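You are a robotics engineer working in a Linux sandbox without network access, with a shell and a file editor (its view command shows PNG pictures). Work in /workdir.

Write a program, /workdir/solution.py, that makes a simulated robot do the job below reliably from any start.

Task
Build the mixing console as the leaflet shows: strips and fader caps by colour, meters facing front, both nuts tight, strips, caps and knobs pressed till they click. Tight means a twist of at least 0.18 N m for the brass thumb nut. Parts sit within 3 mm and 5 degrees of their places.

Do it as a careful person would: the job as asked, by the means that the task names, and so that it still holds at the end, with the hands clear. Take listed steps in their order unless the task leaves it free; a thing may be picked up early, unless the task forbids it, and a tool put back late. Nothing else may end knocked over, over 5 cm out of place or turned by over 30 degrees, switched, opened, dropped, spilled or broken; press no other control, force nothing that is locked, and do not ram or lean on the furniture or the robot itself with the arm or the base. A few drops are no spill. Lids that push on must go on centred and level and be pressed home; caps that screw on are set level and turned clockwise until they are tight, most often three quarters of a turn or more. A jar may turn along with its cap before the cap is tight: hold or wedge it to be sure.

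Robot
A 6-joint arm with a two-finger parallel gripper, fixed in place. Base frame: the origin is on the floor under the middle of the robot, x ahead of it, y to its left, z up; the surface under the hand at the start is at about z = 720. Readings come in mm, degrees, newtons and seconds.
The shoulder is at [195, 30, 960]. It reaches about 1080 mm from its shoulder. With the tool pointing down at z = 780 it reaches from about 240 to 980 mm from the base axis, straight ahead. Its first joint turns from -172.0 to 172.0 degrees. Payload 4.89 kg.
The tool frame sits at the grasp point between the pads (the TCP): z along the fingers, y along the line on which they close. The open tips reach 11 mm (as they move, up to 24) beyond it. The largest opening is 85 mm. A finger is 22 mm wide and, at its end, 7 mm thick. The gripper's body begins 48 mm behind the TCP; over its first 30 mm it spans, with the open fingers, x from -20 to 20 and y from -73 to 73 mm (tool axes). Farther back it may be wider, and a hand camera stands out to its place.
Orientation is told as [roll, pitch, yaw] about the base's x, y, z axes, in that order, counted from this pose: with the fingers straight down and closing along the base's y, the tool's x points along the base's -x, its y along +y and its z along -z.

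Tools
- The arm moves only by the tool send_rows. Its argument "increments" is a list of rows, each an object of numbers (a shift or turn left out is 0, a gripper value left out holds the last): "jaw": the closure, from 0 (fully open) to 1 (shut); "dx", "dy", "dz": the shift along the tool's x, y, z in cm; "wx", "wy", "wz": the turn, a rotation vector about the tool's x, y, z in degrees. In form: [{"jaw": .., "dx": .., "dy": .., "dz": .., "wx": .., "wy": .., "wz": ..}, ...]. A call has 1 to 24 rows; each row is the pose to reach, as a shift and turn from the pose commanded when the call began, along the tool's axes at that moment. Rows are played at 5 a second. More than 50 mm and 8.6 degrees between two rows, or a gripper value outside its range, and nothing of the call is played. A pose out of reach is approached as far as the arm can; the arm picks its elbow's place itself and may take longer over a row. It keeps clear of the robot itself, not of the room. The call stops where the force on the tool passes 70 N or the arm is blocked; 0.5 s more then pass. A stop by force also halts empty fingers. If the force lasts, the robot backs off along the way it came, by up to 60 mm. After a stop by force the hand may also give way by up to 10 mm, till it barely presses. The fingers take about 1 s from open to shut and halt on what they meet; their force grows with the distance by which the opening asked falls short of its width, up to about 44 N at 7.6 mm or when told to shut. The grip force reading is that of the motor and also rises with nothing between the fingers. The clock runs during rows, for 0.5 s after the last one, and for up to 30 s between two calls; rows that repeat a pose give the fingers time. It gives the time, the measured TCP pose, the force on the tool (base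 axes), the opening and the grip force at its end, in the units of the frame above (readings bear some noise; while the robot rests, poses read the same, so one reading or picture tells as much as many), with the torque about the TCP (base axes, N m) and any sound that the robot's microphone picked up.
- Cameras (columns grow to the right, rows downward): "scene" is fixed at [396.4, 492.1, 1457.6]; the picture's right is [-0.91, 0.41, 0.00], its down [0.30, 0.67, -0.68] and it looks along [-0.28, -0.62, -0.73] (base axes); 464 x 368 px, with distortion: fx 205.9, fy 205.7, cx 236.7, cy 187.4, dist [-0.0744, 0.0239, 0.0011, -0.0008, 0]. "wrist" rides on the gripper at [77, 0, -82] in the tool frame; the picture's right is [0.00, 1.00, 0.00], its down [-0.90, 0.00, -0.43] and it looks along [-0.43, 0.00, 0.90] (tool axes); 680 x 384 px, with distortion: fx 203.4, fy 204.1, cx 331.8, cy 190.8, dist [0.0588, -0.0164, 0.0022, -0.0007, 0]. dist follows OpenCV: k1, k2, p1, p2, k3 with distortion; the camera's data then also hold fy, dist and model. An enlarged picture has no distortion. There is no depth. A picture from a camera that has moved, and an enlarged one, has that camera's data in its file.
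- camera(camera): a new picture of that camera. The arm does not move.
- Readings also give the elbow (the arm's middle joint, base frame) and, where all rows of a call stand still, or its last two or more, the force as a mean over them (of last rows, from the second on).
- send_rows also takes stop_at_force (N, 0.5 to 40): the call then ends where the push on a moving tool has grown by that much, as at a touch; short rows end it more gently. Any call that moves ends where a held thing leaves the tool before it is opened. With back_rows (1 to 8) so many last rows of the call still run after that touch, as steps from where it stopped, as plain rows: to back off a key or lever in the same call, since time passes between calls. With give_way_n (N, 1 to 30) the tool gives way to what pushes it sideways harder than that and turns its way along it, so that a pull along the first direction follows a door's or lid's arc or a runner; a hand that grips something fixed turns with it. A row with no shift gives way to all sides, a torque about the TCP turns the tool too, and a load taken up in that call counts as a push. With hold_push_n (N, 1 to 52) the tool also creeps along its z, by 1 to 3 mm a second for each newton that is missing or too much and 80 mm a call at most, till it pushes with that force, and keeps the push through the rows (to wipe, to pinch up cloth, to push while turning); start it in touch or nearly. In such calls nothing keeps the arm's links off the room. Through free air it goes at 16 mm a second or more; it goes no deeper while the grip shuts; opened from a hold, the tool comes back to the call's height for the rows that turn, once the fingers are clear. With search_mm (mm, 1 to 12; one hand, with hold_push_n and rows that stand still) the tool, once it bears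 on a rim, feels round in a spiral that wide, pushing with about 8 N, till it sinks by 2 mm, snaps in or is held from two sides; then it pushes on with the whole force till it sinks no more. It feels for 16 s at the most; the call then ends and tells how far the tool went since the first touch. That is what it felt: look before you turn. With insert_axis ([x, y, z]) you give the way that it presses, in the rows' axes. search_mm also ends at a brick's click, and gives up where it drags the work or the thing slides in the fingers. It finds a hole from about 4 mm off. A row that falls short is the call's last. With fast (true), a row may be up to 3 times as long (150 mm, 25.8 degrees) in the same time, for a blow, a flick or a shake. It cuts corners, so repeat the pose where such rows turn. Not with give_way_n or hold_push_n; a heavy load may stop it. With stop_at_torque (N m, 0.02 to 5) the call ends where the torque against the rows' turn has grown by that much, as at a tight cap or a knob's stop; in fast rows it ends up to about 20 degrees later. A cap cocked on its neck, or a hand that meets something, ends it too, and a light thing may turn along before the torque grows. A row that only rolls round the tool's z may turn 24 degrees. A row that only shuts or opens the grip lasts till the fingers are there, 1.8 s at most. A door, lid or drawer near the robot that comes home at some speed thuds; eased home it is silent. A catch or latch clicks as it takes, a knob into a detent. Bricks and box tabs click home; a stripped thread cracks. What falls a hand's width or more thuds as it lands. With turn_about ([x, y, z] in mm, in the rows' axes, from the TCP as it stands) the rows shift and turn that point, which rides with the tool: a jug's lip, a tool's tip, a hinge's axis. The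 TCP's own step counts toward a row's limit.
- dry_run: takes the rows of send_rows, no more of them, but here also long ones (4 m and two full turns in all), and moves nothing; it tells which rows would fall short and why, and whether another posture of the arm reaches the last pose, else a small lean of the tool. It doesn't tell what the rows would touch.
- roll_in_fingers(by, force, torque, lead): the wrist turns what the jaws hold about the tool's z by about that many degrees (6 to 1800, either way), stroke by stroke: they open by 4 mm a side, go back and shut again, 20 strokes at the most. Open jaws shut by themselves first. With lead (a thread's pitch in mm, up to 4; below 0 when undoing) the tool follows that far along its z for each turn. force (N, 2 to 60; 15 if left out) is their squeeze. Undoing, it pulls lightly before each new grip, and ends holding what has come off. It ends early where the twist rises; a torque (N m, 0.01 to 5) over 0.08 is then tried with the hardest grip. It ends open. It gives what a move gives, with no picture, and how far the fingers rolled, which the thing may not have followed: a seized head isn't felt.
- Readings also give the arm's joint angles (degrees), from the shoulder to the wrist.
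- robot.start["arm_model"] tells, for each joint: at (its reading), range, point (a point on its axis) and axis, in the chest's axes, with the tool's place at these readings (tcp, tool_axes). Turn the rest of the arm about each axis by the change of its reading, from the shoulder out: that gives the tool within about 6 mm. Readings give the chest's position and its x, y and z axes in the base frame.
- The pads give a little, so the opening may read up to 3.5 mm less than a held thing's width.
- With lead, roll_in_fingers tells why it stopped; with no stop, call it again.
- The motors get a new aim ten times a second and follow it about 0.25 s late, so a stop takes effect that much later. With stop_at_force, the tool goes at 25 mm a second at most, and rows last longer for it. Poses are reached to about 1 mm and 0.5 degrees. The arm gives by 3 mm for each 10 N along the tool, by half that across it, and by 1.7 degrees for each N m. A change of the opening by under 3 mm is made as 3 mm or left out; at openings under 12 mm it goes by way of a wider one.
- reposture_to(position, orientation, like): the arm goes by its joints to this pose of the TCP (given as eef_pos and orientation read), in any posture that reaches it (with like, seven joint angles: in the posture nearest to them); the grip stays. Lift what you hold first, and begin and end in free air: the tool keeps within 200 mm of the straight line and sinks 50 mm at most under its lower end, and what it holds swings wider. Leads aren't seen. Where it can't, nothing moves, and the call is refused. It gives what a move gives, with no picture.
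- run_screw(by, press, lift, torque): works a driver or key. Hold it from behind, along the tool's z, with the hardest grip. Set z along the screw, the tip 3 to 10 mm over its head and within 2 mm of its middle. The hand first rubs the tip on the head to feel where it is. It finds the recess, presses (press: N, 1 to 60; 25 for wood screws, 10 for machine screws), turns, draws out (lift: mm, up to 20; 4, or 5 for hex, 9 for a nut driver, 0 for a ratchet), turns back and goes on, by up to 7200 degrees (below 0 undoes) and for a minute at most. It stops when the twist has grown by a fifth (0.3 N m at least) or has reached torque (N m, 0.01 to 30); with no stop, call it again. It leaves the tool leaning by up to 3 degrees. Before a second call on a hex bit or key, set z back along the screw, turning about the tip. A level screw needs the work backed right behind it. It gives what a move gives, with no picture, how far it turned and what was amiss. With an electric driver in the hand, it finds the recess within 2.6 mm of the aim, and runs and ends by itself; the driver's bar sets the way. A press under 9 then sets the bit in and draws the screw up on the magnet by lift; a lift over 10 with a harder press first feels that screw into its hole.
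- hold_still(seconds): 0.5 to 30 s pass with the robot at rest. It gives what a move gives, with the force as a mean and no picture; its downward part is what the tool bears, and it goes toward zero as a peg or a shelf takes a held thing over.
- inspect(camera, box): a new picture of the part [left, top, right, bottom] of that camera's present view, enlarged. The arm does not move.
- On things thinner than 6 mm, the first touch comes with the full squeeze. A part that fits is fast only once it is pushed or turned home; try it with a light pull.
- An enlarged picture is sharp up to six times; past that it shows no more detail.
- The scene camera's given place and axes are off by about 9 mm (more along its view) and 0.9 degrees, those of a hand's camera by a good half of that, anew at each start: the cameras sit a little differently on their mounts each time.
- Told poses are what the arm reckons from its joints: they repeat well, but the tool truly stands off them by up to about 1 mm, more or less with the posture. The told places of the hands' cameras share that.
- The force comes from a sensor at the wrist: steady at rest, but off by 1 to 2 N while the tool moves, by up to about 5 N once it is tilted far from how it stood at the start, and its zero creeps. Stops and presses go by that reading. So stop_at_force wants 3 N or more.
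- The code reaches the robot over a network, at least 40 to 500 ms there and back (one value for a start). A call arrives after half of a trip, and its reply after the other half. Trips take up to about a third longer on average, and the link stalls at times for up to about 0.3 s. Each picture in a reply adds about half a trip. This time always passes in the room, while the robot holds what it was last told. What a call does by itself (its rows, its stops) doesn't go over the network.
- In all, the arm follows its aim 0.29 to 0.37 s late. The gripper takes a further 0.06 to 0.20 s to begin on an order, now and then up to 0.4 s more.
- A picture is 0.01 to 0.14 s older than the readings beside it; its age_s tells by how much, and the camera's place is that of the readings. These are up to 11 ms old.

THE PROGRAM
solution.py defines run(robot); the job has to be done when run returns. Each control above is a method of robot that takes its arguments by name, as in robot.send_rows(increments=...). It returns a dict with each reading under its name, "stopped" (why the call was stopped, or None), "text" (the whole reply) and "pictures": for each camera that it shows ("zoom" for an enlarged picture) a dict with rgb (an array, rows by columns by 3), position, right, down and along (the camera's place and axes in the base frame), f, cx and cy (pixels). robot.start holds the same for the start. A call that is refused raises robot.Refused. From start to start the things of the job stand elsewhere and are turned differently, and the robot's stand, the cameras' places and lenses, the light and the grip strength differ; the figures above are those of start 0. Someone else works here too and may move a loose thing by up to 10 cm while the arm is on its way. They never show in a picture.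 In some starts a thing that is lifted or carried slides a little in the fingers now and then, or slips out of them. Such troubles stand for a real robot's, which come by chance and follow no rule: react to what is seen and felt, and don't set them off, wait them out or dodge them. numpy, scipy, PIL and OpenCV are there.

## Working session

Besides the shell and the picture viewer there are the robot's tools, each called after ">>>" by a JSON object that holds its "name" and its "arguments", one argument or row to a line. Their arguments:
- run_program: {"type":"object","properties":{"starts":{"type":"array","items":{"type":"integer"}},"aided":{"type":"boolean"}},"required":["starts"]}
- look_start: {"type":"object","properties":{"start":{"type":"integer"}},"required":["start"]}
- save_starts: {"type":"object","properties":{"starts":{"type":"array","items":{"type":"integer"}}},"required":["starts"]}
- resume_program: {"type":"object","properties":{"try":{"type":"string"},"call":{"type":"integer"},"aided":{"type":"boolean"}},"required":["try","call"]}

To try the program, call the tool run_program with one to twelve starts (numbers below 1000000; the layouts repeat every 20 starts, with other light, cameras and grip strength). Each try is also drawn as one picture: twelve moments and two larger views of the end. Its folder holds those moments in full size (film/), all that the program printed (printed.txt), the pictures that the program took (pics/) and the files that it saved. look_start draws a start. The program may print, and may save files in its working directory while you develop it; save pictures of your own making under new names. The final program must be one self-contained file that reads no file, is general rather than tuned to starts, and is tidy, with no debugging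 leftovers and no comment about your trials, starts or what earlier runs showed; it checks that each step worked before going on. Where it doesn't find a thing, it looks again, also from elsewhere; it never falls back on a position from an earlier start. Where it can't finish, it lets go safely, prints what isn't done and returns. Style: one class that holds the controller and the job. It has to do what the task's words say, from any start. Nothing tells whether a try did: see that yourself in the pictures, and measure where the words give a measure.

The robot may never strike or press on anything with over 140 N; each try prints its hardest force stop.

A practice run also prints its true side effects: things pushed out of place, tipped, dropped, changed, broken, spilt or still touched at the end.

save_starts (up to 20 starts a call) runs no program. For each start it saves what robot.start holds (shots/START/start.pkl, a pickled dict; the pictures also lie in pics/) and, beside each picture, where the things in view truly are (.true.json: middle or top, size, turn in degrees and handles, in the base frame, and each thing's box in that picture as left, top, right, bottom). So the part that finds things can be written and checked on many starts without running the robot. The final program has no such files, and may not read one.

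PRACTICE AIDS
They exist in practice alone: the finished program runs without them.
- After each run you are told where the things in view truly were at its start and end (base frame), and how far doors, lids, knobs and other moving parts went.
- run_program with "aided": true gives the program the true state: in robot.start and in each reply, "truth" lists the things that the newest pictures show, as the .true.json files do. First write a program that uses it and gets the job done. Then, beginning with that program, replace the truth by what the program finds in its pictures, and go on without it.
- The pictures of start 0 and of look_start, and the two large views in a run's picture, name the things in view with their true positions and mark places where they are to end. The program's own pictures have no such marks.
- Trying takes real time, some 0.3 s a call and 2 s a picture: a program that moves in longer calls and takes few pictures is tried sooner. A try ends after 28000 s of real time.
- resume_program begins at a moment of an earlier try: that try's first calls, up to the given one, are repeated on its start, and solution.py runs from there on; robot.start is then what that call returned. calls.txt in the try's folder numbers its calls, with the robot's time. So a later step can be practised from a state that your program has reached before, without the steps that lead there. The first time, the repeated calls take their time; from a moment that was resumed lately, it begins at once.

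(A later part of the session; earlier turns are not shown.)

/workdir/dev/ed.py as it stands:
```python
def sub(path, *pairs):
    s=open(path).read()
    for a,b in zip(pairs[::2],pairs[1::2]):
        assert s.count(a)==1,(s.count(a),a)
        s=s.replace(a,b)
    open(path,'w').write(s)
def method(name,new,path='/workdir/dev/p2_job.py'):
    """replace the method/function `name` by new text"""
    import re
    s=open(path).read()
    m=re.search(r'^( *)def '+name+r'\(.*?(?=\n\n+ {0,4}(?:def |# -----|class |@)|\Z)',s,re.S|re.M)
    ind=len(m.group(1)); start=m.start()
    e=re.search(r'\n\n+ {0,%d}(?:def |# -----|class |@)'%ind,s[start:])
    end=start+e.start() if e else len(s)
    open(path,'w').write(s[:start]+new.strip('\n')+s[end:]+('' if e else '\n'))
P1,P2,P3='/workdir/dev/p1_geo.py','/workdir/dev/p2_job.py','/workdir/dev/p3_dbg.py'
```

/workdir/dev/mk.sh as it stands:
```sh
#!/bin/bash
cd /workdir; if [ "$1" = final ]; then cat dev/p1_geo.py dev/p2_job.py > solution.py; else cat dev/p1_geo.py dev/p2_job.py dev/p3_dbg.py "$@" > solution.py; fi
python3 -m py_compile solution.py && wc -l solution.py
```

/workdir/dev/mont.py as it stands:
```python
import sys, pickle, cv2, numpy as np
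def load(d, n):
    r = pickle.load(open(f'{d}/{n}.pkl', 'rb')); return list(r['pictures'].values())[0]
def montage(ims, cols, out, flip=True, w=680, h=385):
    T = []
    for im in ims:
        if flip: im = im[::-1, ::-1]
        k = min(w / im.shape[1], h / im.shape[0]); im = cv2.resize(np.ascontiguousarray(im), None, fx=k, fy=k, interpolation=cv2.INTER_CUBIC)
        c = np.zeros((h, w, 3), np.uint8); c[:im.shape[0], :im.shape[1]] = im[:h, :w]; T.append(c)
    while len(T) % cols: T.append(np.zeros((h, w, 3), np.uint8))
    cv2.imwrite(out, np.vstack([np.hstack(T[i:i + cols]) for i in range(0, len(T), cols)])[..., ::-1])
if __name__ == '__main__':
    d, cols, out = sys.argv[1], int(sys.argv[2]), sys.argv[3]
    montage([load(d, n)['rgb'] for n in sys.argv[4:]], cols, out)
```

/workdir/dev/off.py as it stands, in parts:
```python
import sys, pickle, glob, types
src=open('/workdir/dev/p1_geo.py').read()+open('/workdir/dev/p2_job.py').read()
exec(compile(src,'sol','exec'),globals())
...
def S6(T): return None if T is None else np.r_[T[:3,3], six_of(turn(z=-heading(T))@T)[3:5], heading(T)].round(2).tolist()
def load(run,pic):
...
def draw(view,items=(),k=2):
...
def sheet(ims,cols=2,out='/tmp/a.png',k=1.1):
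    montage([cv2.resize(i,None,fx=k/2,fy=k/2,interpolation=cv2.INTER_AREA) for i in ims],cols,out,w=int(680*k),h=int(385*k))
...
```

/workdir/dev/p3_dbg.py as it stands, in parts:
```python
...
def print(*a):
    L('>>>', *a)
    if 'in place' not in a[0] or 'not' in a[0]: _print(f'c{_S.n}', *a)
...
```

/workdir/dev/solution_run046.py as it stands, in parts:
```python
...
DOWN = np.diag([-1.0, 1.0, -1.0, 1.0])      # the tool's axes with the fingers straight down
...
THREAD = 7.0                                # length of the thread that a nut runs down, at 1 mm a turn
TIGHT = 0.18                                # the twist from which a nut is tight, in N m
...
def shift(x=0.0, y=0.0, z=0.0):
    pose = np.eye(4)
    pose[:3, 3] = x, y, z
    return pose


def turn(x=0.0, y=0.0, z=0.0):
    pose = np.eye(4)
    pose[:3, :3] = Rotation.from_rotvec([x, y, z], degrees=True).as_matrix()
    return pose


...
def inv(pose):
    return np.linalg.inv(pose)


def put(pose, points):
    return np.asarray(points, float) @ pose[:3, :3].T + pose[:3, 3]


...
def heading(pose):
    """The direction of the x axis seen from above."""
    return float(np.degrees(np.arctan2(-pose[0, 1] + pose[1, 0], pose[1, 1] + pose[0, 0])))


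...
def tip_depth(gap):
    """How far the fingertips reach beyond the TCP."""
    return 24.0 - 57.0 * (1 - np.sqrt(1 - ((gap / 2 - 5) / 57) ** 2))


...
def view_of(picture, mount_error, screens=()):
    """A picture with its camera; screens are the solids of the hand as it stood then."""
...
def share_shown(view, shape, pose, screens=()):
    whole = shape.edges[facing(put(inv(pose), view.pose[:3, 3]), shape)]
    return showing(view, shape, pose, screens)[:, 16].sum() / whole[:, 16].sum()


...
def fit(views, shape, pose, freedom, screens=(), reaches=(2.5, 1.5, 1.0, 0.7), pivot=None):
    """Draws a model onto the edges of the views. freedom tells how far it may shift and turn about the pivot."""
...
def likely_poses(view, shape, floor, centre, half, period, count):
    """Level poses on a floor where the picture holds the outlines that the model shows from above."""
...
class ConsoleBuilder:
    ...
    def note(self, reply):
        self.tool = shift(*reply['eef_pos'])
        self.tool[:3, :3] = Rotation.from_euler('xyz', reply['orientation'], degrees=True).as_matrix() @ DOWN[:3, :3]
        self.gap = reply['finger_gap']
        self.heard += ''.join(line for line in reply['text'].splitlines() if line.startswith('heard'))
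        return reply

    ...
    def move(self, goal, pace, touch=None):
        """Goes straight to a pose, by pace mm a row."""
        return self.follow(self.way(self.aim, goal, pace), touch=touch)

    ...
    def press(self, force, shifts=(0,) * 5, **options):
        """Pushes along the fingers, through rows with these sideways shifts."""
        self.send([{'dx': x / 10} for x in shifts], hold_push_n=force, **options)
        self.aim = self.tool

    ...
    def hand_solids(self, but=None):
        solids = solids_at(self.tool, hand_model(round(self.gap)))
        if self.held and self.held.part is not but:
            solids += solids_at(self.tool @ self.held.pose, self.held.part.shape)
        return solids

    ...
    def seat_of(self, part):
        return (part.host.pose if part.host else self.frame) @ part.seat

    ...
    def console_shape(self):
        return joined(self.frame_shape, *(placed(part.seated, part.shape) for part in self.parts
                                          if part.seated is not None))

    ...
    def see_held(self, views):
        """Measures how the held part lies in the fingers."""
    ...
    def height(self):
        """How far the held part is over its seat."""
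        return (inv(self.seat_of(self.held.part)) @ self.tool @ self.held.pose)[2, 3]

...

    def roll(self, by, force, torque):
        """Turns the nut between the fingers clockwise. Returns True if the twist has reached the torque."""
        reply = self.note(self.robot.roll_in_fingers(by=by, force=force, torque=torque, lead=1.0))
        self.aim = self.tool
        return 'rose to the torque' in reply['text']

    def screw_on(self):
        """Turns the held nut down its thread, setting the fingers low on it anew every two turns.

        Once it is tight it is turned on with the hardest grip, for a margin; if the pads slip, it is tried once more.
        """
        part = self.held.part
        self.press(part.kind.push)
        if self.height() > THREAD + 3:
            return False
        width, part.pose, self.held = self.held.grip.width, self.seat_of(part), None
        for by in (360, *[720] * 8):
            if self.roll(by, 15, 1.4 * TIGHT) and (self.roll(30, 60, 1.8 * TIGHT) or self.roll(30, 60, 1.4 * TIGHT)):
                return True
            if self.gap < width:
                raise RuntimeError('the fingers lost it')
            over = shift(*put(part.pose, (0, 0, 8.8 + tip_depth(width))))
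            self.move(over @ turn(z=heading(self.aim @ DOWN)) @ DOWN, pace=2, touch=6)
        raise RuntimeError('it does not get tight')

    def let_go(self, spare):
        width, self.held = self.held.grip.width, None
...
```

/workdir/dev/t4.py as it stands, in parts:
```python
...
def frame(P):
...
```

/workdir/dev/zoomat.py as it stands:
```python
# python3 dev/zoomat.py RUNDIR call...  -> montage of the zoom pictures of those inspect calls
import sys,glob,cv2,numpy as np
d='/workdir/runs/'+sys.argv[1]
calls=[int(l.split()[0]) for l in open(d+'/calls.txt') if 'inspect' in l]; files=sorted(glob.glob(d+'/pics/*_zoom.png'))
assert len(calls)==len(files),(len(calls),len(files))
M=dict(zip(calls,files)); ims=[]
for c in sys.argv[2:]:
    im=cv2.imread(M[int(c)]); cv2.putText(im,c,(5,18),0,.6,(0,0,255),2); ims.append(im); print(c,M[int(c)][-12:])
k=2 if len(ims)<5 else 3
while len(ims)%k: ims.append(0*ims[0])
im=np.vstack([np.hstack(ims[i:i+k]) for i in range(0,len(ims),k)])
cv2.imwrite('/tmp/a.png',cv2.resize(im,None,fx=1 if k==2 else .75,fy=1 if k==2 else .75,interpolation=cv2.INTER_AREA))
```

View /tmp/a.png

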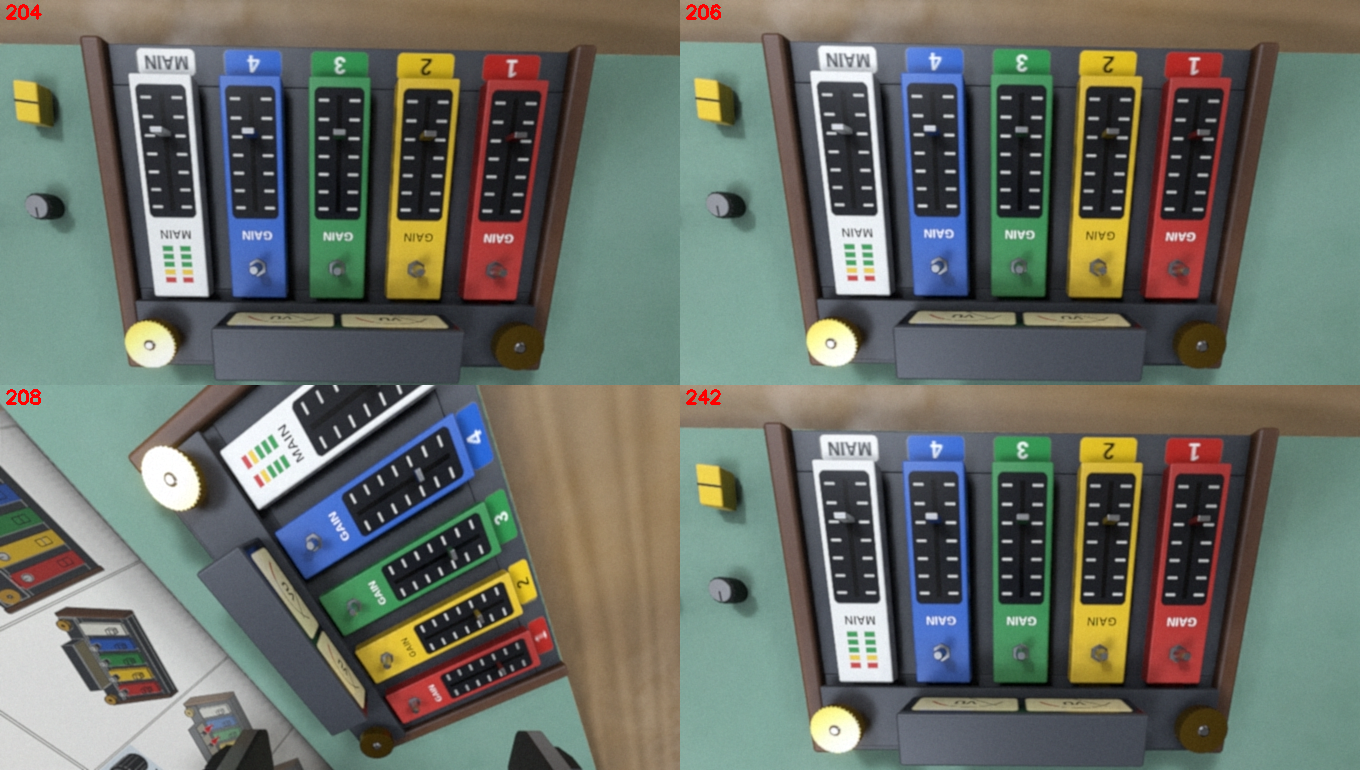

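```bash
cd /workdir; dev/mk.sh; grep -h "SITS .* meter" runs/04[45]_*/log.txt | cut -c18-120 | head -30
```

```text
1764 solution.py
S True meter bridge [-0.37, -0.06, 0.0, 0.0, 0.0, -0.11] [0.67]
S True meter bridge [-0.41, -0.22, 0.0, 0.0, 0.0, -0.09] [0.65]
S True meter bridge [-0.51, -0.16, 0.0, 0.0, 0.0, -0.05] [0.7]
S True meter bridge [-0.55, -0.12, 0.0, 0.0, 0.0, -0.09] [0.72]
S True meter bridge [-0.64, -0.13, 0.0, 0.0, 0.0, -0.07] [0.7]
S True meter bridge [-0.04, -0.48, 0.0, 0.0, 0.0, 0.05] [0.59]
S True meter bridge [-0.05, -0.49, 0.0, 0.0, 0.0, 0.05] [0.58]
S True meter bridge [-0.09, -0.56, 0.0, 0.0, 0.0, 0.1] [0.65]
S True meter bridge [-0.07, -0.49, 0.0, 0.0, 0.0, 0.06] [0.57]
S True meter bridge [-0.16, -0.54, 0.0, 0.0, 0.0, 0.1] [0.57]
S True meter bridge [0.1, 0.1, 0.0, 0.0, 0.0, 0.09] [0.65]
S True meter bridge [0.16, 0.02, 0.0, 0.0, 0.0, 0.12] [0.63]
S True meter bridge [-0.04, 0.05, 0.0, 0.0, 0.0, 0.12] [0.68]
S True meter bridge [-0.0, 0.09, 0.0, 0.0, 0.0, 0.18] [0.65]
S True meter bridge [-0.05, 0.15, 0.0, 0.0, 0.0, 0.16] [0.66]
S True meter bridge [-0.02, -0.61, 0.0, 0.0, 0.0, -0.07] [0.7]
S True meter bridge [-0.05, -0.68, 0.0, 0.0, 0.0, -0.07] [0.69]
S True meter bridge [-0.11, -0.78, 0.0, 0.0, 0.0, -0.06] [0.76]
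S True meter bridge [-0.12, -0.74, 0.0, 0.0, 0.0, -0.07] [0.74]
S True meter bridge [-0.14, -0.83, 0.0, 0.0, 0.0, -0.01] [0.77]
S True meter bridge [-0.39, -0.55, 0.0, 0.0, 0.0, -0.04] [0.67]
S True meter bridge [-0.46, -0.57, 0.0, 0.0, 0.0, -0.07] [0.65]
S True meter bridge [-0.45, -0.71, 0.0, 0.0, 0.0, -0.08] [0.62]
S True meter bridge [-0.42, -0.75, 0.0, 0.0, 0.0, -0.03] [0.67]
S True meter bridge [-0.45, -0.75, 0.0, 0.0, 0.0, -0.03] [0.64]
S True meter bridge [-0.37, -0.4, 0.0, 0.0, 0.0, 0.38] [0.78]
S True meter bridge [-0.4, -0.39, 0.0, 0.0, 0.0, 0.39] [0.79]
S True meter bridge [-0.42, -0.4, 0.0, 0.0, 0.0, 0.33] [0.8]
S True meter bridge [-0.38, -0.44, 0.0, 0.0, 0.0, 0.35] [0.8]
S True meter bridge [-0.4, -0.44, 0.0, 0.0, 0.0, 0.33] [0.82]
```

>>> {"name": "run_program", "arguments": {
  "starts": [139,135],
  "aided": true
}}

```text
start 139: the program ran to its end; ended at 1051 s after 357 calls; force stops 0; side effects: none; picture: runs/048_start139/film.png
truly, at the start (base frame, mm): meter bridge middle [747.0, -558.0, 769.0], turned -90.0 degrees; red channel strip middle [637.0, 15.0, 770.0], turned -90.0 degrees; yellow channel strip middle [649.0, -85.0, 770.0], turned -90.0 degrees; green channel strip middle [637.0, 115.0, 770.0], turned -90.0 degrees; blue channel strip middle [649.0, -35.0, 770.0], turned -90.0 degrees; white main strip middle [637.0, 65.0, 769.0], turned -90.0 degrees; brass thumb nut middle [682.0, -495.0, 755.0], turned -90.0 degrees; brass thumb nut middle [682.0, -565.0, 755.0], turned -90.0 degrees; red fader cap middle [565.0, -555.0, 754.0], turned -102.0 degrees; yellow fader cap middle [565.0, -455.0, 754.0], turned -96.0 degrees; green fader cap middle [565.0, -655.0, 754.0], turned -90.0 degrees;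 blue fader cap middle [565.0, -505.0, 754.0], turned -84.0 degrees; white fader cap middle [565.0, -605.0, 754.0], turned -78.0 degrees; gain knob middle [625.0, -460.0, 755.0], turned -90.0 degrees; gain knob middle [625.0, -510.0, 755.0], turned -40.0 degrees; gain knob middle [625.0, -560.0, 755.0], turned 10.0 degrees
truly, at the end (base frame, mm): meter bridge middle [698.0, -269.0, 807.0], turned -90.0 degrees; red channel strip middle [624.0, -178.0, 784.0], turned -90.0 degrees; yellow channel strip middle [624.0, -224.0, 784.0], turned -90.0 degrees; green channel strip middle [624.0, -270.0, 784.0], turned -90.0 degrees; blue channel strip middle [624.0, -316.0, 784.0], turned -90.0 degrees; white main strip middle [624.0, -362.0, 783.0], turned -90.0 degrees; brass thumb nut middle [701.0, -378.0, 799.0], turned -115.0 degrees; brass thumb nut middle [701.0, -162.0, 799.0], turned -114.0 degrees; red fader cap middle [587.0, -178.0, 802.0], turned -90.0 degrees; yellow fader cap middle [587.0, -224.0, 802.0], turned -90.0 degrees; green fader cap middle [587.0, -270.0, 802.0], turned -90.0 degrees; blue fader cap middle [587.0, -316.0, 802.0], turned -90.0 degrees; white fader cap middle [587.0, -362.0, 802.0], turned -90.0 degrees; gain knob middle [657.0, -270.0, 803.0], turned -90.0 degrees; gain knob middle [657.0, -224.0, 803.0], turned -90.0 degrees; gain knob middle [657.0, -178.0, 803.0], turned -90.0 degrees
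c357 the console is built
clock 1051.2 calls 357 cpu 32 real 769

start 135: the program ran to its end; ended at 1376 s after 465 calls; force stops 0; side effects: none; picture: runs/048_start135/film.png
truly, at the start (base frame, mm): meter bridge middle [697.0, -558.0, 769.0], turned -90.0 degrees; red channel strip middle [587.0, 15.0, 770.0], turned -90.0 degrees; yellow channel strip middle [599.0, -85.0, 770.0], turned -90.0 degrees; green channel strip middle [587.0, 115.0, 770.0], turned -90.0 degrees; blue channel strip middle [599.0, -35.0, 770.0], turned -90.0 degrees; white main strip middle [587.0, 65.0, 769.0], turned -90.0 degrees; brass thumb nut middle [632.0, -495.0, 755.0], turned -90.0 degrees; brass thumb nut middle [632.0, -565.0, 755.0], turned -90.0 degrees; red fader cap middle [515.0, -555.0, 754.0], turned -102.0 degrees; yellow fader cap middle [515.0, -455.0, 754.0], turned -96.0 degrees; green fader cap middle [515.0, -655.0, 754.0], turned -90.0 degrees; blue fader cap middle [515.0, -505.0, 754.0], turned -84.0 degrees; white fader cap middle [515.0, -605.0, 754.0], turned -78.0 degrees; gain knob middle [575.0, -460.0, 755.0], turned -90.0 degrees; gain knob middle [575.0, -510.0, 755.0], turned -40.0 degrees; gain knob middle [575.0, -560.0, 755.0], turned 10.0 degrees
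truly, at the end (base frame, mm): meter bridge middle [653.0, -260.0, 807.0], turned -89.0 degrees; red channel strip middle [578.0, -169.0, 784.0], turned -90.0 degrees; yellow channel strip middle [578.0, -215.0, 784.0], turned -90.0 degrees; green channel strip middle [578.0, -261.0, 784.0], turned -90.0 degrees; blue channel strip middle [579.0, -307.0, 784.0], turned -89.0 degrees; white main strip middle [579.0, -353.0, 783.0], turned -90.0 degrees; brass thumb nut middle [655.0, -153.0, 799.0], turned -123.0 degrees; brass thumb nut middle [656.0, -369.0, 799.0], turned -117.0 degrees; red fader cap middle [541.0, -170.0, 802.0], turned -90.0 degrees; yellow fader cap middle [541.0, -216.0, 802.0], turned -90.0 degrees; green fader cap middle [541.0, -261.0, 802.0], turned -90.0 degrees; blue fader cap middle [542.0, -308.0, 802.0], turned -90.0 degrees; white fader cap middle [542.0, -353.0, 802.0], turned -90.0 degrees; gain knob middle [612.0, -307.0, 803.0], turned -89.0 degrees; gain knob middle [611.0, -215.0, 803.0], turned -89.0 degrees; gain knob middle [611.0, -169.0, 803.0], turned -88.0 degrees
c95 white strip: it slipped out of the fingers
c198 left nut: the fingers lost it
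c240 left nut: the fingers lost it
c465 the console is built
clock 1375.6 calls 465 cpu 101 real 1097
```

```bash
cd /workdir; grep -h "SITS .* meter" runs/048_*/log.txt | cut -c18-120; grep -h "calib" runs/048_*/log.txt | cut -c1-260; n=$(grep -n "ENTER left nut" runs/048_start135/log.txt | head -1 | cut -d: -f1); sed -n "$((n-9)),$((n+16))p" runs/048_start135/log.txt | cut -c1-230; grep -n -E "roll_in|ENTER .*nut|>>> .*nut" runs/048_start135/log.txt | cut -c1-250 | sed -n '4,16p'
```

```text
S True meter bridge [0.28, 0.2, 0.0, 0.0, 0.0, 0.21] [0.61]
S True meter bridge [0.38, 0.22, 0.0, 0.0, 0.0, 0.24] [0.58]
S True meter bridge [0.43, 0.18, 0.0, 0.0, 0.0, 0.17] [0.57]
S True meter bridge [0.46, 0.18, 0.0, 0.0, 0.0, 0.19] [0.63]
S True meter bridge [0.36, 0.22, 0.0, 0.0, 0.0, 0.16] [0.56]
S True meter bridge [-0.3, 0.4, 0.0, 0.0, 0.0, 0.15] [0.52]
S True meter bridge [-0.34, 0.53, 0.0, 0.0, 0.0, 0.13] [0.52]
S True meter bridge [-0.44, 0.94, 0.0, 0.0, 0.0, 0.05] [0.52]
S True meter bridge [-0.47, 0.65, 0.0, 0.0, 0.0, 0.1] [0.53]
S True meter bridge [-0.59, 0.58, 0.0, 0.0, 0.0, 0.09] [0.51]
[  33.8 c19] calib [ 2.65  2.34  0.12 -0.69 -0.33  0.01] [579.59, -269.58, 748.26, 0.0, 0.0, 0.01] ['red', 'yellow', 'green', 'blue', 'white'] [244.42 243.54 231.69] [0.81, 0.76, 0.6, 0.66, 0.44, 0.74, 0.82, 0.63, 0.71, 0.81, 0.81, 0.86, 0.69, 0.69, 0.45, 0.87
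[  38.6 c18] calib [-4.77  1.16  5.18 -0.52  0.4  -0.5 ] [630.07, -269.53, 747.88, 0.0, 0.0, 0.0] ['red', 'yellow', 'green', 'blue', 'white'] [253.92 254.91 254.98] [0.84, 0.78, 0.6, 0.65, 0.44, 0.77, 0.8, 0.64, 0.8, 0.7, 0.81, 0.86, 0.69, 0.67, 0.86, 0.88, 0.
[ 350.2 c186] HELD left nut [-0.01  0.07 -0.  ] [-0.02 -0.12  0.22] [0.93]
[ 350.2 c186] see_frame [579.47, -269.99, 749.14, 0.0, 0.0, -0.15] [0.74]
[ 350.2 c186] PLACE left nut frame [579.47, -269.99, 749.14, 0.0, 0.0, -0.15] seat [649.35, -162.16, 792.54, 0.0, 0.0, -0.15] nominal [649.35, -162.16, 792.54, 0.0, 0.0, -0.15] [0.74]
[ 350.2 c187] TRUE brass thumb nut [650.0, -162.0, 818.0] yaw 0.0 tilt 0 [811.0, 825.0]
[ 352.0 c187]    send_rows  [649.0, -162.1, 840.5] [-0.2, 0.0, -0.1] F [0.3, 0.1, -0.2] g 28.1 
[ 352.0 c187]       landed True [ 0.03 -0.06 -0.09] [ 0.19  0.07 -0.05]
[ 352.0 c188] TRUE brass thumb nut [649.0, -162.0, 805.0] yaw 0.0 tilt 0 [798.0, 812.0]
[ 354.8 c188]    send_rows {'stop_at_force': 4} [648.8, -162.0, 827.9] [-0.2, 0.0, 0.0] F [0.2, -0.8, 0.7] g 28.1 stopped in row 11: the force on the tool changed by as much as was asked; the commanded pose now lies on the row's l
[ 354.8 c188]       landed False [-0.17  0.04  7.31] [ 0.19  0.07 -0.15]
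[ 354.8 c188] ENTER left nut True (False,) height 6.31 off [ 0.16  0.04 -6.31  0.19  0.07 -0.15]
[ 356.6 c189]    send_rows {'hold_push_n': 6} [648.8, -162.0, 827.9] [-0.2, 0.0, 0.0] F [-0.9, 0.2, 4.8] g 28.1 
[ 356.6 c189] pressed (6,) height 6.31 off [ 0.16  0.04 -6.31  0.19  0.07 -0.15]
[ 377.0 c190]    roll_in_fingers {'by': 360, 'force': 15, 'torque': 0.252, 'lead': 1.0} [649.2, -161.9, 826.8] [0.4, 0.0, -179.7] F [-0.1, 0.3, 0.1] g 42.2 fingers rolled: 360.0 | strokes: 3
[ 378.4 c191]    send_rows {'stop_at_force': 6} [649.2, -161.9, 824.7] [-0.3, 0.2, -179.7] F [0.3, -0.3, -0.1] g 42.2 
[ 378.4 c192] TRUE brass thumb nut [649.0, -162.0, 802.0] yaw 1.0 tilt 0 [795.0, 809.0]
[ 431.7 c192]    roll_in_fingers {'by': 720, 'force': 15, 'torque': 0.252, 'lead': 1.0} [648.8, -162.1, 824.4] [0.2, 0.7, -179.6] F [0.0, -0.7, 0.0] g 42.2 fingers rolled: 720.0 | strokes: 5
[ 432.9 c193]    send_rows {'stop_at_force': 6} [649.0, -162.2, 824.5] [0.0, 0.0, -179.6] F [0.2, -0.2, -0.4] g 42.2 
[ 486.1 c194]    roll_in_fingers {'by': 720, 'force': 15, 'torque': 0.252, 'lead': 1.0} [649.3, -162.2, 824.0] [0.5, 0.7, -179.3] F [0.4, -0.1, -0.3] g 42.2 fingers rolled: 720.0 | strokes: 5
[ 487.4 c195]    send_rows {'stop_at_force': 6} [649.7, -162.1, 824.9] [-0.1, -0.2, -179.3] F [0.2, 0.4, -0.5] g 42.2 
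[ 487.4 c196] TRUE brass thumb nut [649.0, -161.0, 799.0] yaw -27.0 tilt 0 [792.0, 806.0]
[ 534.2 c196]    roll_in_fingers {'by': 720, 'force': 15, 'torque': 0.252, 'lead': 1.0} [649.5, -161.3, 826.2] [-0.3, 0.5, -43.5] F [0.3, 0.1, -0.5] g 42.6 fingers rolled: 380.0 | strokes: 5 | stopped: the twist at the wrist rose 
[ 540.9 c197]    roll_in_fingers {'by': 30, 'force': 60, 'torque': 0.324, 'lead': 1.0} [649.6, -160.9, 826.7] [-0.4, 0.5, -73.5] F [0.1, 0.2, -0.8] g 41.0 fingers rolled: 30.0 | strokes: 1
[ 556.1 c198]    roll_in_fingers {'by': 30, 'force': 60, 'torque': 0.252, 'lead': 1.0} [650.0, -160.1, 831.2] [-0.5, 0.5, -74.0] F [-0.1, -0.1, -0.3] g 0.0 fingers rolled: 0.0 | strokes: 1 | stopped: the grip shut on nothing
[ 556.1 c198] >>> left nut: the fingers lost it
[ 557.7 c199]    send_rows  [650.0, -160.1, 831.2] [-0.5, 0.5, -74.0] F [0.1, -0.3, -0.5] g 31.9 
[ 559.3 c200]    send_rows  [650.4, -160.6, 865.8] [-0.5, 0.5, -74.0] F [0.7, -0.4, -0.3] g 31.9 
397:[ 486.1 c194]    roll_in_fingers {'by': 720, 'force': 15, 'torque': 0.252, 'lead': 1.0} [649.3, -162.2, 824.0] [0.5, 0.7, -179.3] F [0.4, -0.1, -0.3] g 42.2 fingers rolled: 720.0 | strokes: 5
400:[ 534.2 c196]    roll_in_fingers {'by': 720, 'force': 15, 'torque': 0.252, 'lead': 1.0} [649.5, -161.3, 826.2] [-0.3, 0.5, -43.5] F [0.3, 0.1, -0.5] g 42.6 fingers rolled: 380.0 | strokes: 5 | stopped: the twist at the wrist rose to the torque as
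401:[ 540.9 c197]    roll_in_fingers {'by': 30, 'force': 60, 'torque': 0.324, 'lead': 1.0} [649.6, -160.9, 826.7] [-0.4, 0.5, -73.5] F [0.1, 0.2, -0.8] g 41.0 fingers rolled: 30.0 | strokes: 1
402:[ 556.1 c198]    roll_in_fingers {'by': 30, 'force': 60, 'torque': 0.252, 'lead': 1.0} [650.0, -160.1, 831.2] [-0.5, 0.5, -74.0] F [-0.1, -0.1, -0.3] g 0.0 fingers rolled: 0.0 | strokes: 1 | stopped: the grip shut on nothing
403:[ 556.1 c198] >>> left nut: the fingers lost it
446:[ 638.7 c230]    roll_in_fingers {'by': 360, 'force': 15, 'torque': 0.252, 'lead': 1.0} [649.2, -158.8, 821.3] [-0.1, 0.2, -13.6] F [0.2, 0.1, 0.1] g 42.6 fingers rolled: 0.0 | strokes: 2 | stopped: the twist at the wrist rose to the torque asked
452:[ 645.7 c231]    roll_in_fingers {'by': 30, 'force': 60, 'torque': 0.324, 'lead': 1.0} [649.3, -158.5, 821.7] [-0.2, 0.2, -43.6] F [0.2, -0.3, -0.1] g 41.0 fingers rolled: 30.0 | strokes: 1
454:[ 661.6 c232]    roll_in_fingers {'by': 30, 'force': 60, 'torque': 0.252, 'lead': 1.0} [649.8, -158.4, 822.7] [-0.2, 0.1, -75.4] F [0.2, 0.2, -0.2] g 41.0 fingers rolled: 30.0 | strokes: 2
456:[ 678.4 c234]    roll_in_fingers {'by': 720, 'force': 15, 'torque': 0.252, 'lead': 1.0} [651.3, -157.9, 826.2] [-0.2, -0.1, -48.3] F [0.6, 0.1, -0.4] g 41.4 fingers rolled: 28.0 | strokes: 2 | stopped: the twist at the wrist rose to the torque as
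458:[ 684.5 c235]    roll_in_fingers {'by': 30, 'force': 60, 'torque': 0.324, 'lead': 1.0} [651.5, -157.6, 826.7] [-0.1, 0.0, -78.3] F [0.0, 0.0, -0.7] g 41.4 fingers rolled: 30.0 | strokes: 1
459:[ 691.5 c236]    roll_in_fingers {'by': 30, 'force': 60, 'torque': 0.252, 'lead': 1.0} [650.6, -157.9, 826.9] [-0.3, -0.5, -108.1] F [0.4, 0.2, -0.2] g 41.0 fingers rolled: 30.0 | strokes: 1
467:[ 710.0 c238]    roll_in_fingers {'by': 720, 'force': 15, 'torque': 0.252, 'lead': 1.0} [649.2, -159.6, 826.0] [-0.2, 0.2, -109.5] F [0.3, 0.1, -0.6] g 41.4 fingers rolled: 54.0 | strokes: 2 | stopped: the twist at the wrist rose to the torque as
468:[ 716.8 c239]    roll_in_fingers {'by': 30, 'force': 60, 'torque': 0.324, 'lead': 1.0} [647.8, -158.6, 826.8] [-0.2, 0.0, -139.6] F [0.3, 0.1, -0.5] g 41.0 fingers rolled: 30.0 | strokes: 1
```

```bash
cd /workdir; python3 - <<'E'
import sys; sys.path.insert(0,'dev')
from ed import *
method('roll','''
    def roll(self, by, force, torque):
        """Turns the nut between the fingers clockwise. Returns True if the twist has reached the torque."""
        reply = self.note(self.robot.roll_in_fingers(by=by, force=force, torque=torque, lead=1.0))
        self.aim = self.tool
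        if self.gap < 20:
            raise RuntimeError('the fingers lost it')
        return 'rose to the torque' in reply['text']
''')
method('screw_on','''
    def screw_on(self):
        """Turns the held nut down its thread, setting the fingers low on it anew every two turns.

        Once it is tight, it is turned on for a margin, as far as the hardest grip takes it.
        """
        part = self.held.part
        self.press(part.kind.push)
        if self.height() > THREAD + 3:
            return False
        over = shift(*put(self.seat_of(part), (0, 0, 7.5 + tip_depth(self.held.grip.width))))
        part.pose, self.held = self.seat_of(part), None
        for by in (360, *[720] * 8):
            tight = self.roll(by, 15, 1.15 * TIGHT)
            self.move(over @ turn(z=heading(self.aim @ DOWN)) @ DOWN, pace=2, touch=6)
            if tight:
                self.roll(30, 60, 1.9 * TIGHT)
                return True
        raise RuntimeError('it does not get tight')
''')
E
n=$(grep -n "roll_in" runs/047_start135/calls.txt | head -1 | cut -d: -f1); sed -n "$((n-200)),${n}p" runs/047_start135/calls.txt | awk '{printf "%s%s ", ($4=="inspect"?$1:""), ($4=="inspect"?"":".")}' | tr -d ' ' | sed 's/\([0-9]\{3\}\)/ \1/g'
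```

```text
 270. 272 273. 275 276........ 285. 287. 289.. 292. 294. 296.. 299... 303 304 305. 307. 309. 311. 313. 315. 317.. 320. 322. 324. 326. 328... 332.. 335 336 337. 339.. 342....... 350 351 352. 354 355. 357 358. 360 361. 363 364. 366 367. 369. 371 372. 374. 376. 378. 380. 382.. 385. 387. 389. 391. 393.. 396.............. 411. 413. 415. 417. 419. 421. 423. 425. 427. 429. 431.. 434..... 440 441. 443 444....... 452. 454. 456 457.. 460..... 466....
```

```bash
cd /workdir; python3 dev/zoomat.py 047_start135 339 342 350 351 354 357
```

```text
339 385_zoom.png
342 388_zoom.png
350 396_zoom.png
351 397_zoom.png
354 400_zoom.png
357 403_zoom.png
```

View /tmp/a.png

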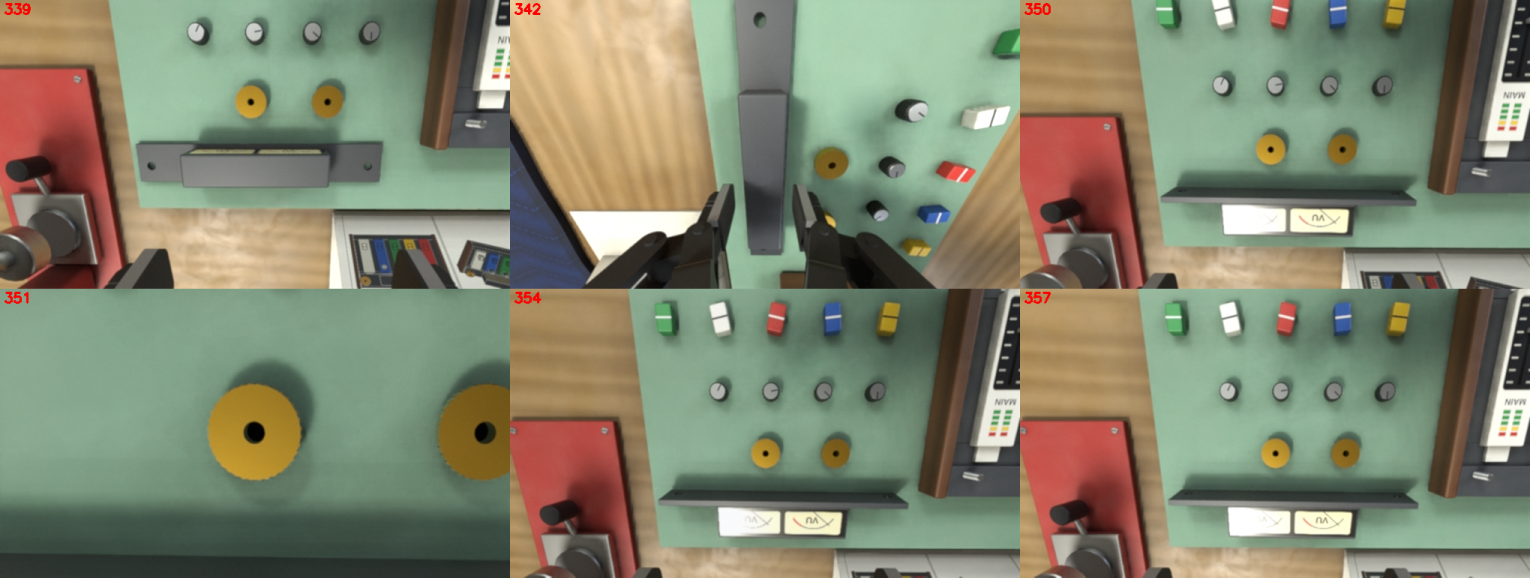

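```bash
cd /workdir; python3 dev/zoomat.py 047_start135 299 303 304 305 307 320; sed -n '296,310p' runs/047_start135/calls.txt | tr '\n' ';'
```

```text
299 342_zoom.png
303 346_zoom.png
304 347_zoom.png
305 348_zoom.png
307 350_zoom.png
320 365_zoom.png
296 642.5 s inspect;297 649.1 s send_rows;298 650.3 s send_rows;299 650.5 s inspect;300 653.1 s send_rows;301 658.2 s send_rows;302 660.8 s send_rows;303 661.0 s inspect;304 661.5 s inspect;305 662.2 s inspect;306 664.0 s send_rows;307 664.2 s inspect;308 668.7 s send_rows;309 668.8 s inspect;310 672.6 s send_rows;
```

View /tmp/a.png

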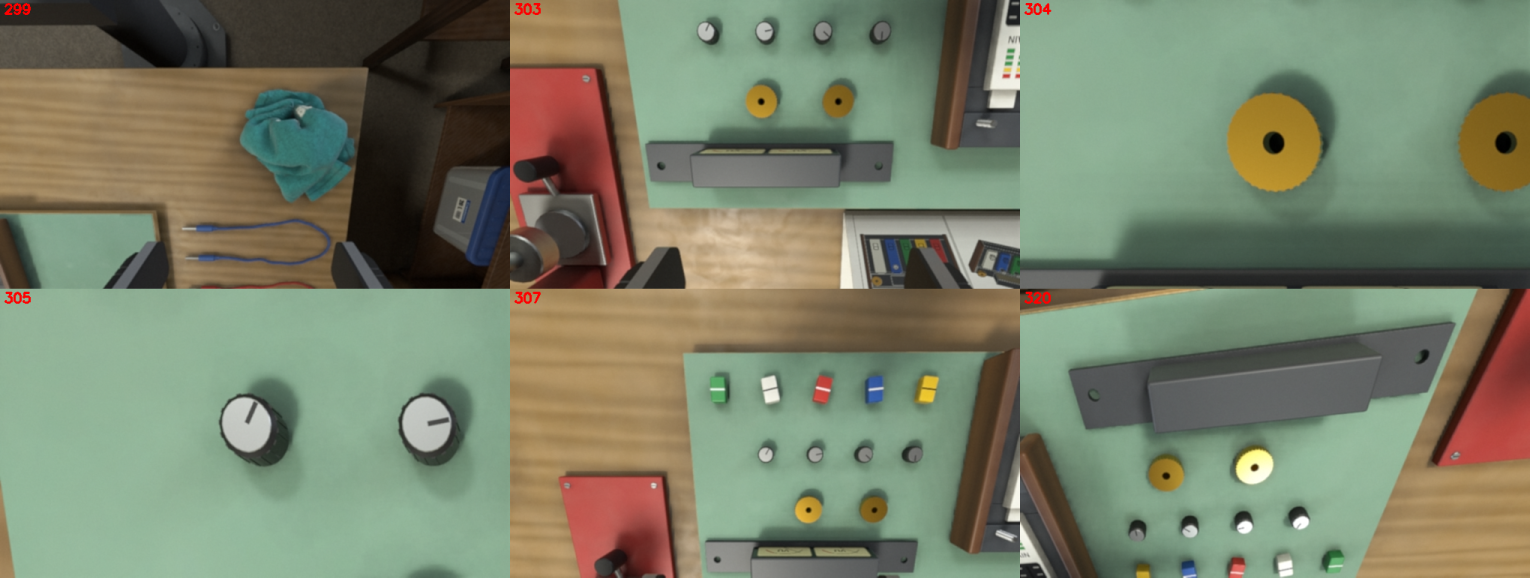

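```bash
cd /workdir; sed -n '255,286p' runs/047_start135/calls.txt | awk '{printf "%s:%s ", $1, substr($4,1,4)}'; echo; python3 dev/zoomat.py 047_start135 $(sed -n '255,272p' runs/047_start135/calls.txt | awk '$4=="inspect"{print $1}' | head -5) 285
```

```text
255:send 256:send 257:send 258:insp 259:send 260:send 261:insp 262:send 263:send 264:insp 265:send 266:send 267:send 268:send 269:insp 270:insp 271:send 272:insp 273:insp 274:send 275:insp 276:insp 277:send 278:send 279:send 280:send 281:send 282:send 283:send 284:send 285:insp 286:send 
258 298_zoom.png
261 302_zoom.png
264 305_zoom.png
269 310_zoom.png
270 311_zoom.png
285 327_zoom.png
```

View /tmp/a.png

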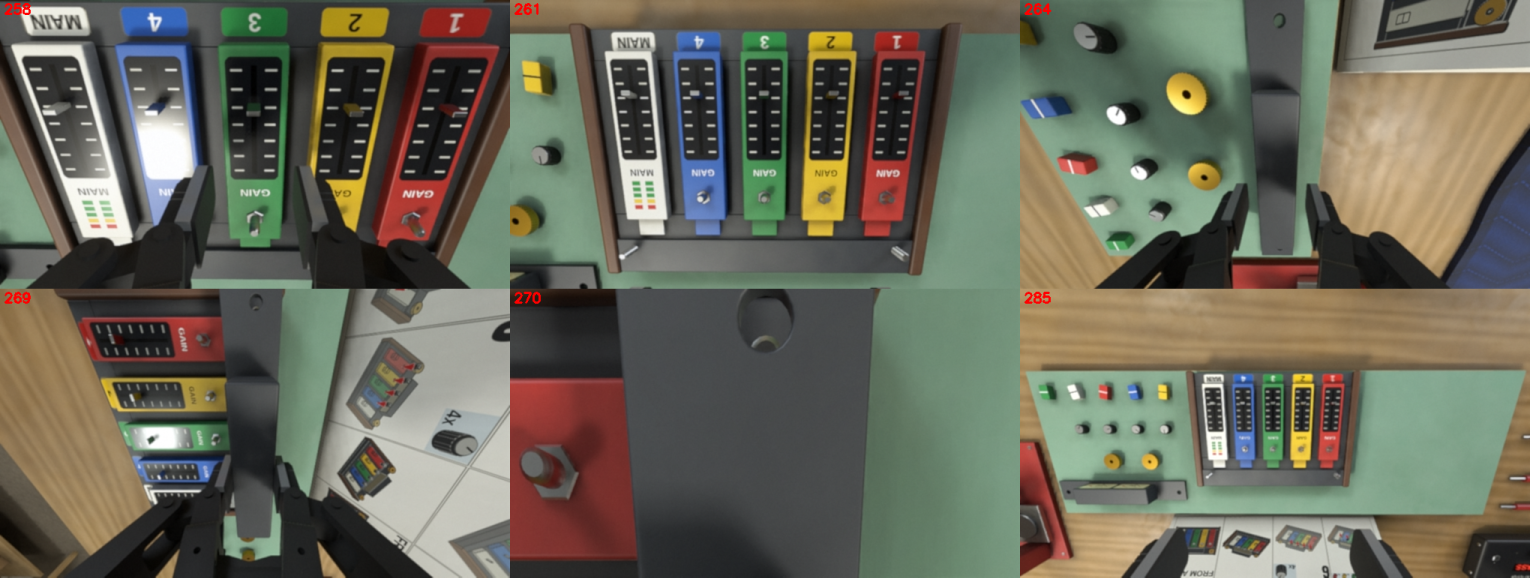

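```bash
cd /workdir; grep -E "see_frame|] frame" runs/048_start135/log.txt | awk '{print $NF}' | tr -d '[]' | tr '\n' ' '; echo; grep -n -E "HELD meter|PLACE meter" runs/048_start135/log.txt | cut -c1-260; cat > /tmp/d5.py <<'E'
import sys,json,re; sys.path.insert(0,'/workdir/dev')
from off import *
log=open('/workdir/runs/048_start135/log.txt').read()
pic=int(re.findall(r'inspect pic (\d+)',log[:log.index('HELD meter')])[-1])
b,v=load('048_start135',pic); held=b.held; mount=inv(b.tool)@v.told
def V(n):
    d=json.load(open(f'/workdir/runs/047_start135/pics/{n:03d}_zoom.json')); d['rgb']=cv2.imread(f'/workdir/runs/047_start135/pics/{n:03d}_zoom.png')[...,::-1]
    v=view_of(d,b.mount_error); b.tool=v.told@inv(mount); return v
print(S6(b.frame))
b.held=None; b.gap=85; b.P['meter bridge'].pose=None
v=V(327); shape=b.console_shape(); sc=b.hand_solids()
G=likely_poses(v,shape,b.floor,b.frame[:2,3],380,360,4); print([S6(g) for g in G])
for g in G+[b.frame]:
    p,q=fit([v],shape,g,(8,8,15,0,0,4),sc,reaches=(8,5,3,2,1)); print(S6(p),round(q,2),round(share_shown(v,shape,p),2))
ims=[draw(v,[(shape,p,sc)])]
b.held=held; b.gap=30; vs=[V(310),V(311)]
b.see_held(vs); sc=b.hand_solids()
for views in (vs,vs[:1],vs[1:]):
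    p,q=fit(views,shape,b.frame,(3,3,.4,0,0,1),sc); print(S6(p),round(q,2))
p,q=fit(vs,shape,b.frame,(3,3,.4,0,0,1),sc)
ims+=[draw(v,[(shape,p,sc)]) for v in vs]; sheet(ims)
E
python3 /tmp/d5.py
```

```text
0.68 0.88 0.77 0.78 0.68 0.4 0.65 0.31 0.64 0.66 0.74 0.3 0.36 0.16 0.39 0.22 0.72 0.64 0.65 0.75 0.75 0.71 0.82 0.78 0.65 0.77 0.72 0.76 0.7 0.64 
332:[ 311.5 c167] HELD meter bridge [-0.07 -0.4   0.15] [-0.11 -0.28 -0.9 ] [0.77]
334:[ 311.5 c167] PLACE meter bridge frame [579.1, -269.39, 748.49, 0.0, 0.0, 0.01] seat [645.7, -269.38, 786.69, 0.0, 0.0, 0.01] nominal [645.7, -269.38, 786.69, 0.0, 0.0, 0.01] [0.54, 0.52, 0.31, 0.56, 0.33, 0.31]
[579.73, -269.56, 748.75, 0.0, 0.0, 0.01]
[[580.39, -268.91, 748.26, 0.0, 0.0, 0.0], [580.39, -316.34, 748.26, 0.0, 0.0, -0.76], [585.66, -271.54, 748.26, 0.0, 0.0, -0.76], [551.4, -268.91, 748.26, 0.0, 0.0, 178.57]]
[579.18, -269.98, 748.95, 0.0, 0.0, 0.07] 0.56 1.0
[578.95, -315.97, 746.9, 0.0, 0.0, 0.11] 0.45 1.0
[587.41, -270.0, 748.93, 0.0, 0.0, -0.02] 0.43 1.0
[552.03, -269.54, 750.26, 0.0, 0.0, 178.83] 0.21 1.0
[579.24, -269.97, 749.01, 0.0, 0.0, 0.1] 0.56 1.0
[579.8, -269.39, 748.45, 0.0, 0.0, -0.08] 0.54
[579.86, -269.38, 748.51, 0.0, 0.0, -0.08] 0.53
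[580.25, -270.01, 749.83, 0.0, 0.0, 0.13] 0.96
```

View /tmp/a.png

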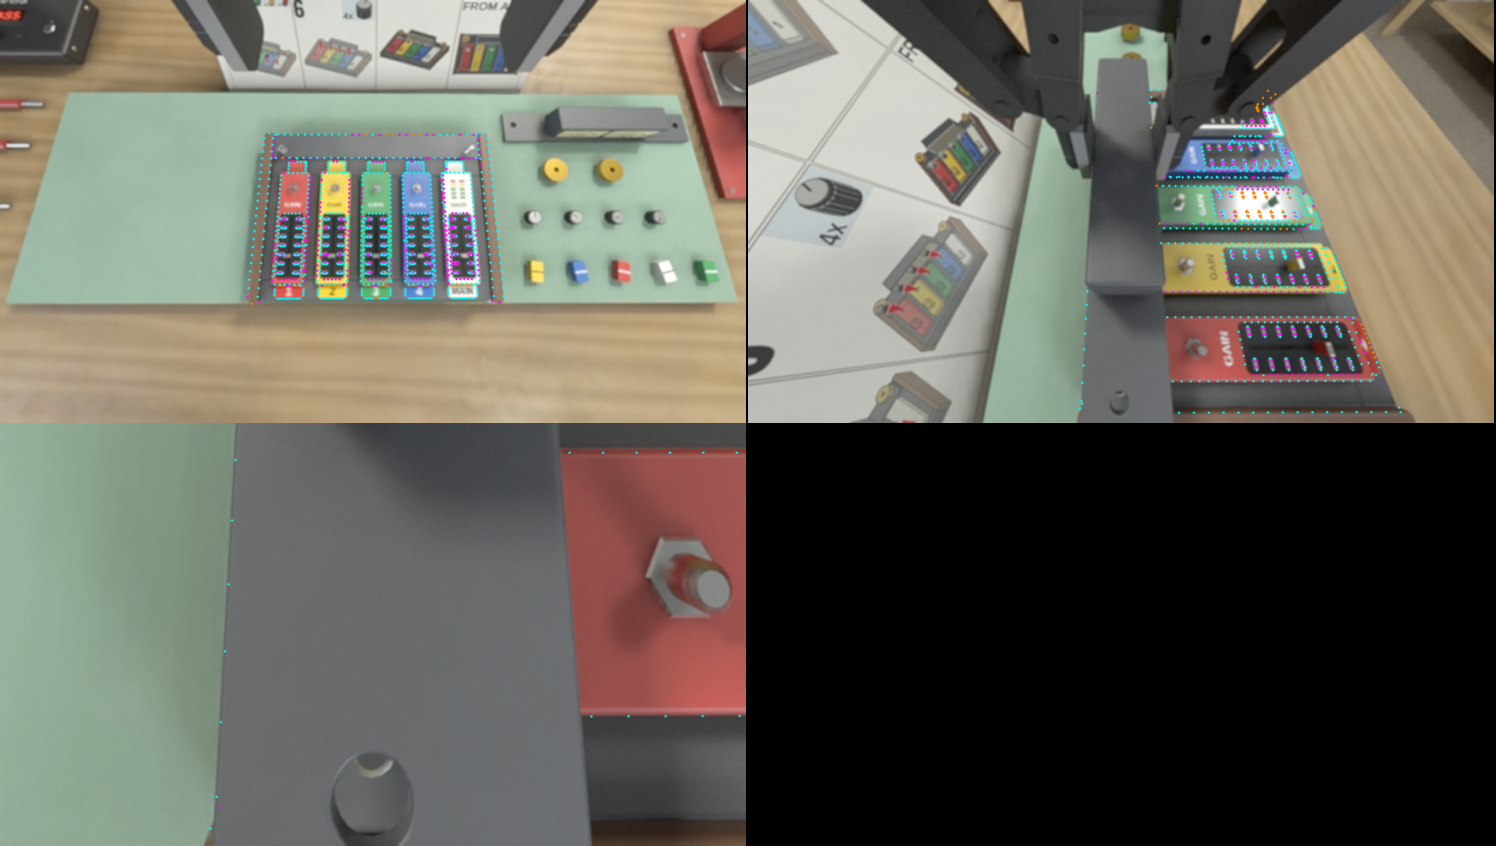

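```bash
cd /workdir; python3 - <<'E'
import cv2
for n in (327,310):
    im=cv2.imread(f'/workdir/runs/047_start135/pics/{n}_zoom.png'); print(im.mean(), im.max(), cv2.Laplacian(im,cv2.CV_32F).std())
E
du -sh runs; ls -d runs/*/ | wc -l; ls runs/*/v001.pkl | wc -l; df -h /workdir | tail -1
```

```text
122.86453017570665 255 9.497052
104.47921950598422 255 8.65729
14G	runs
165
83
/dev/vda        252G   16G   66G  19% /
```

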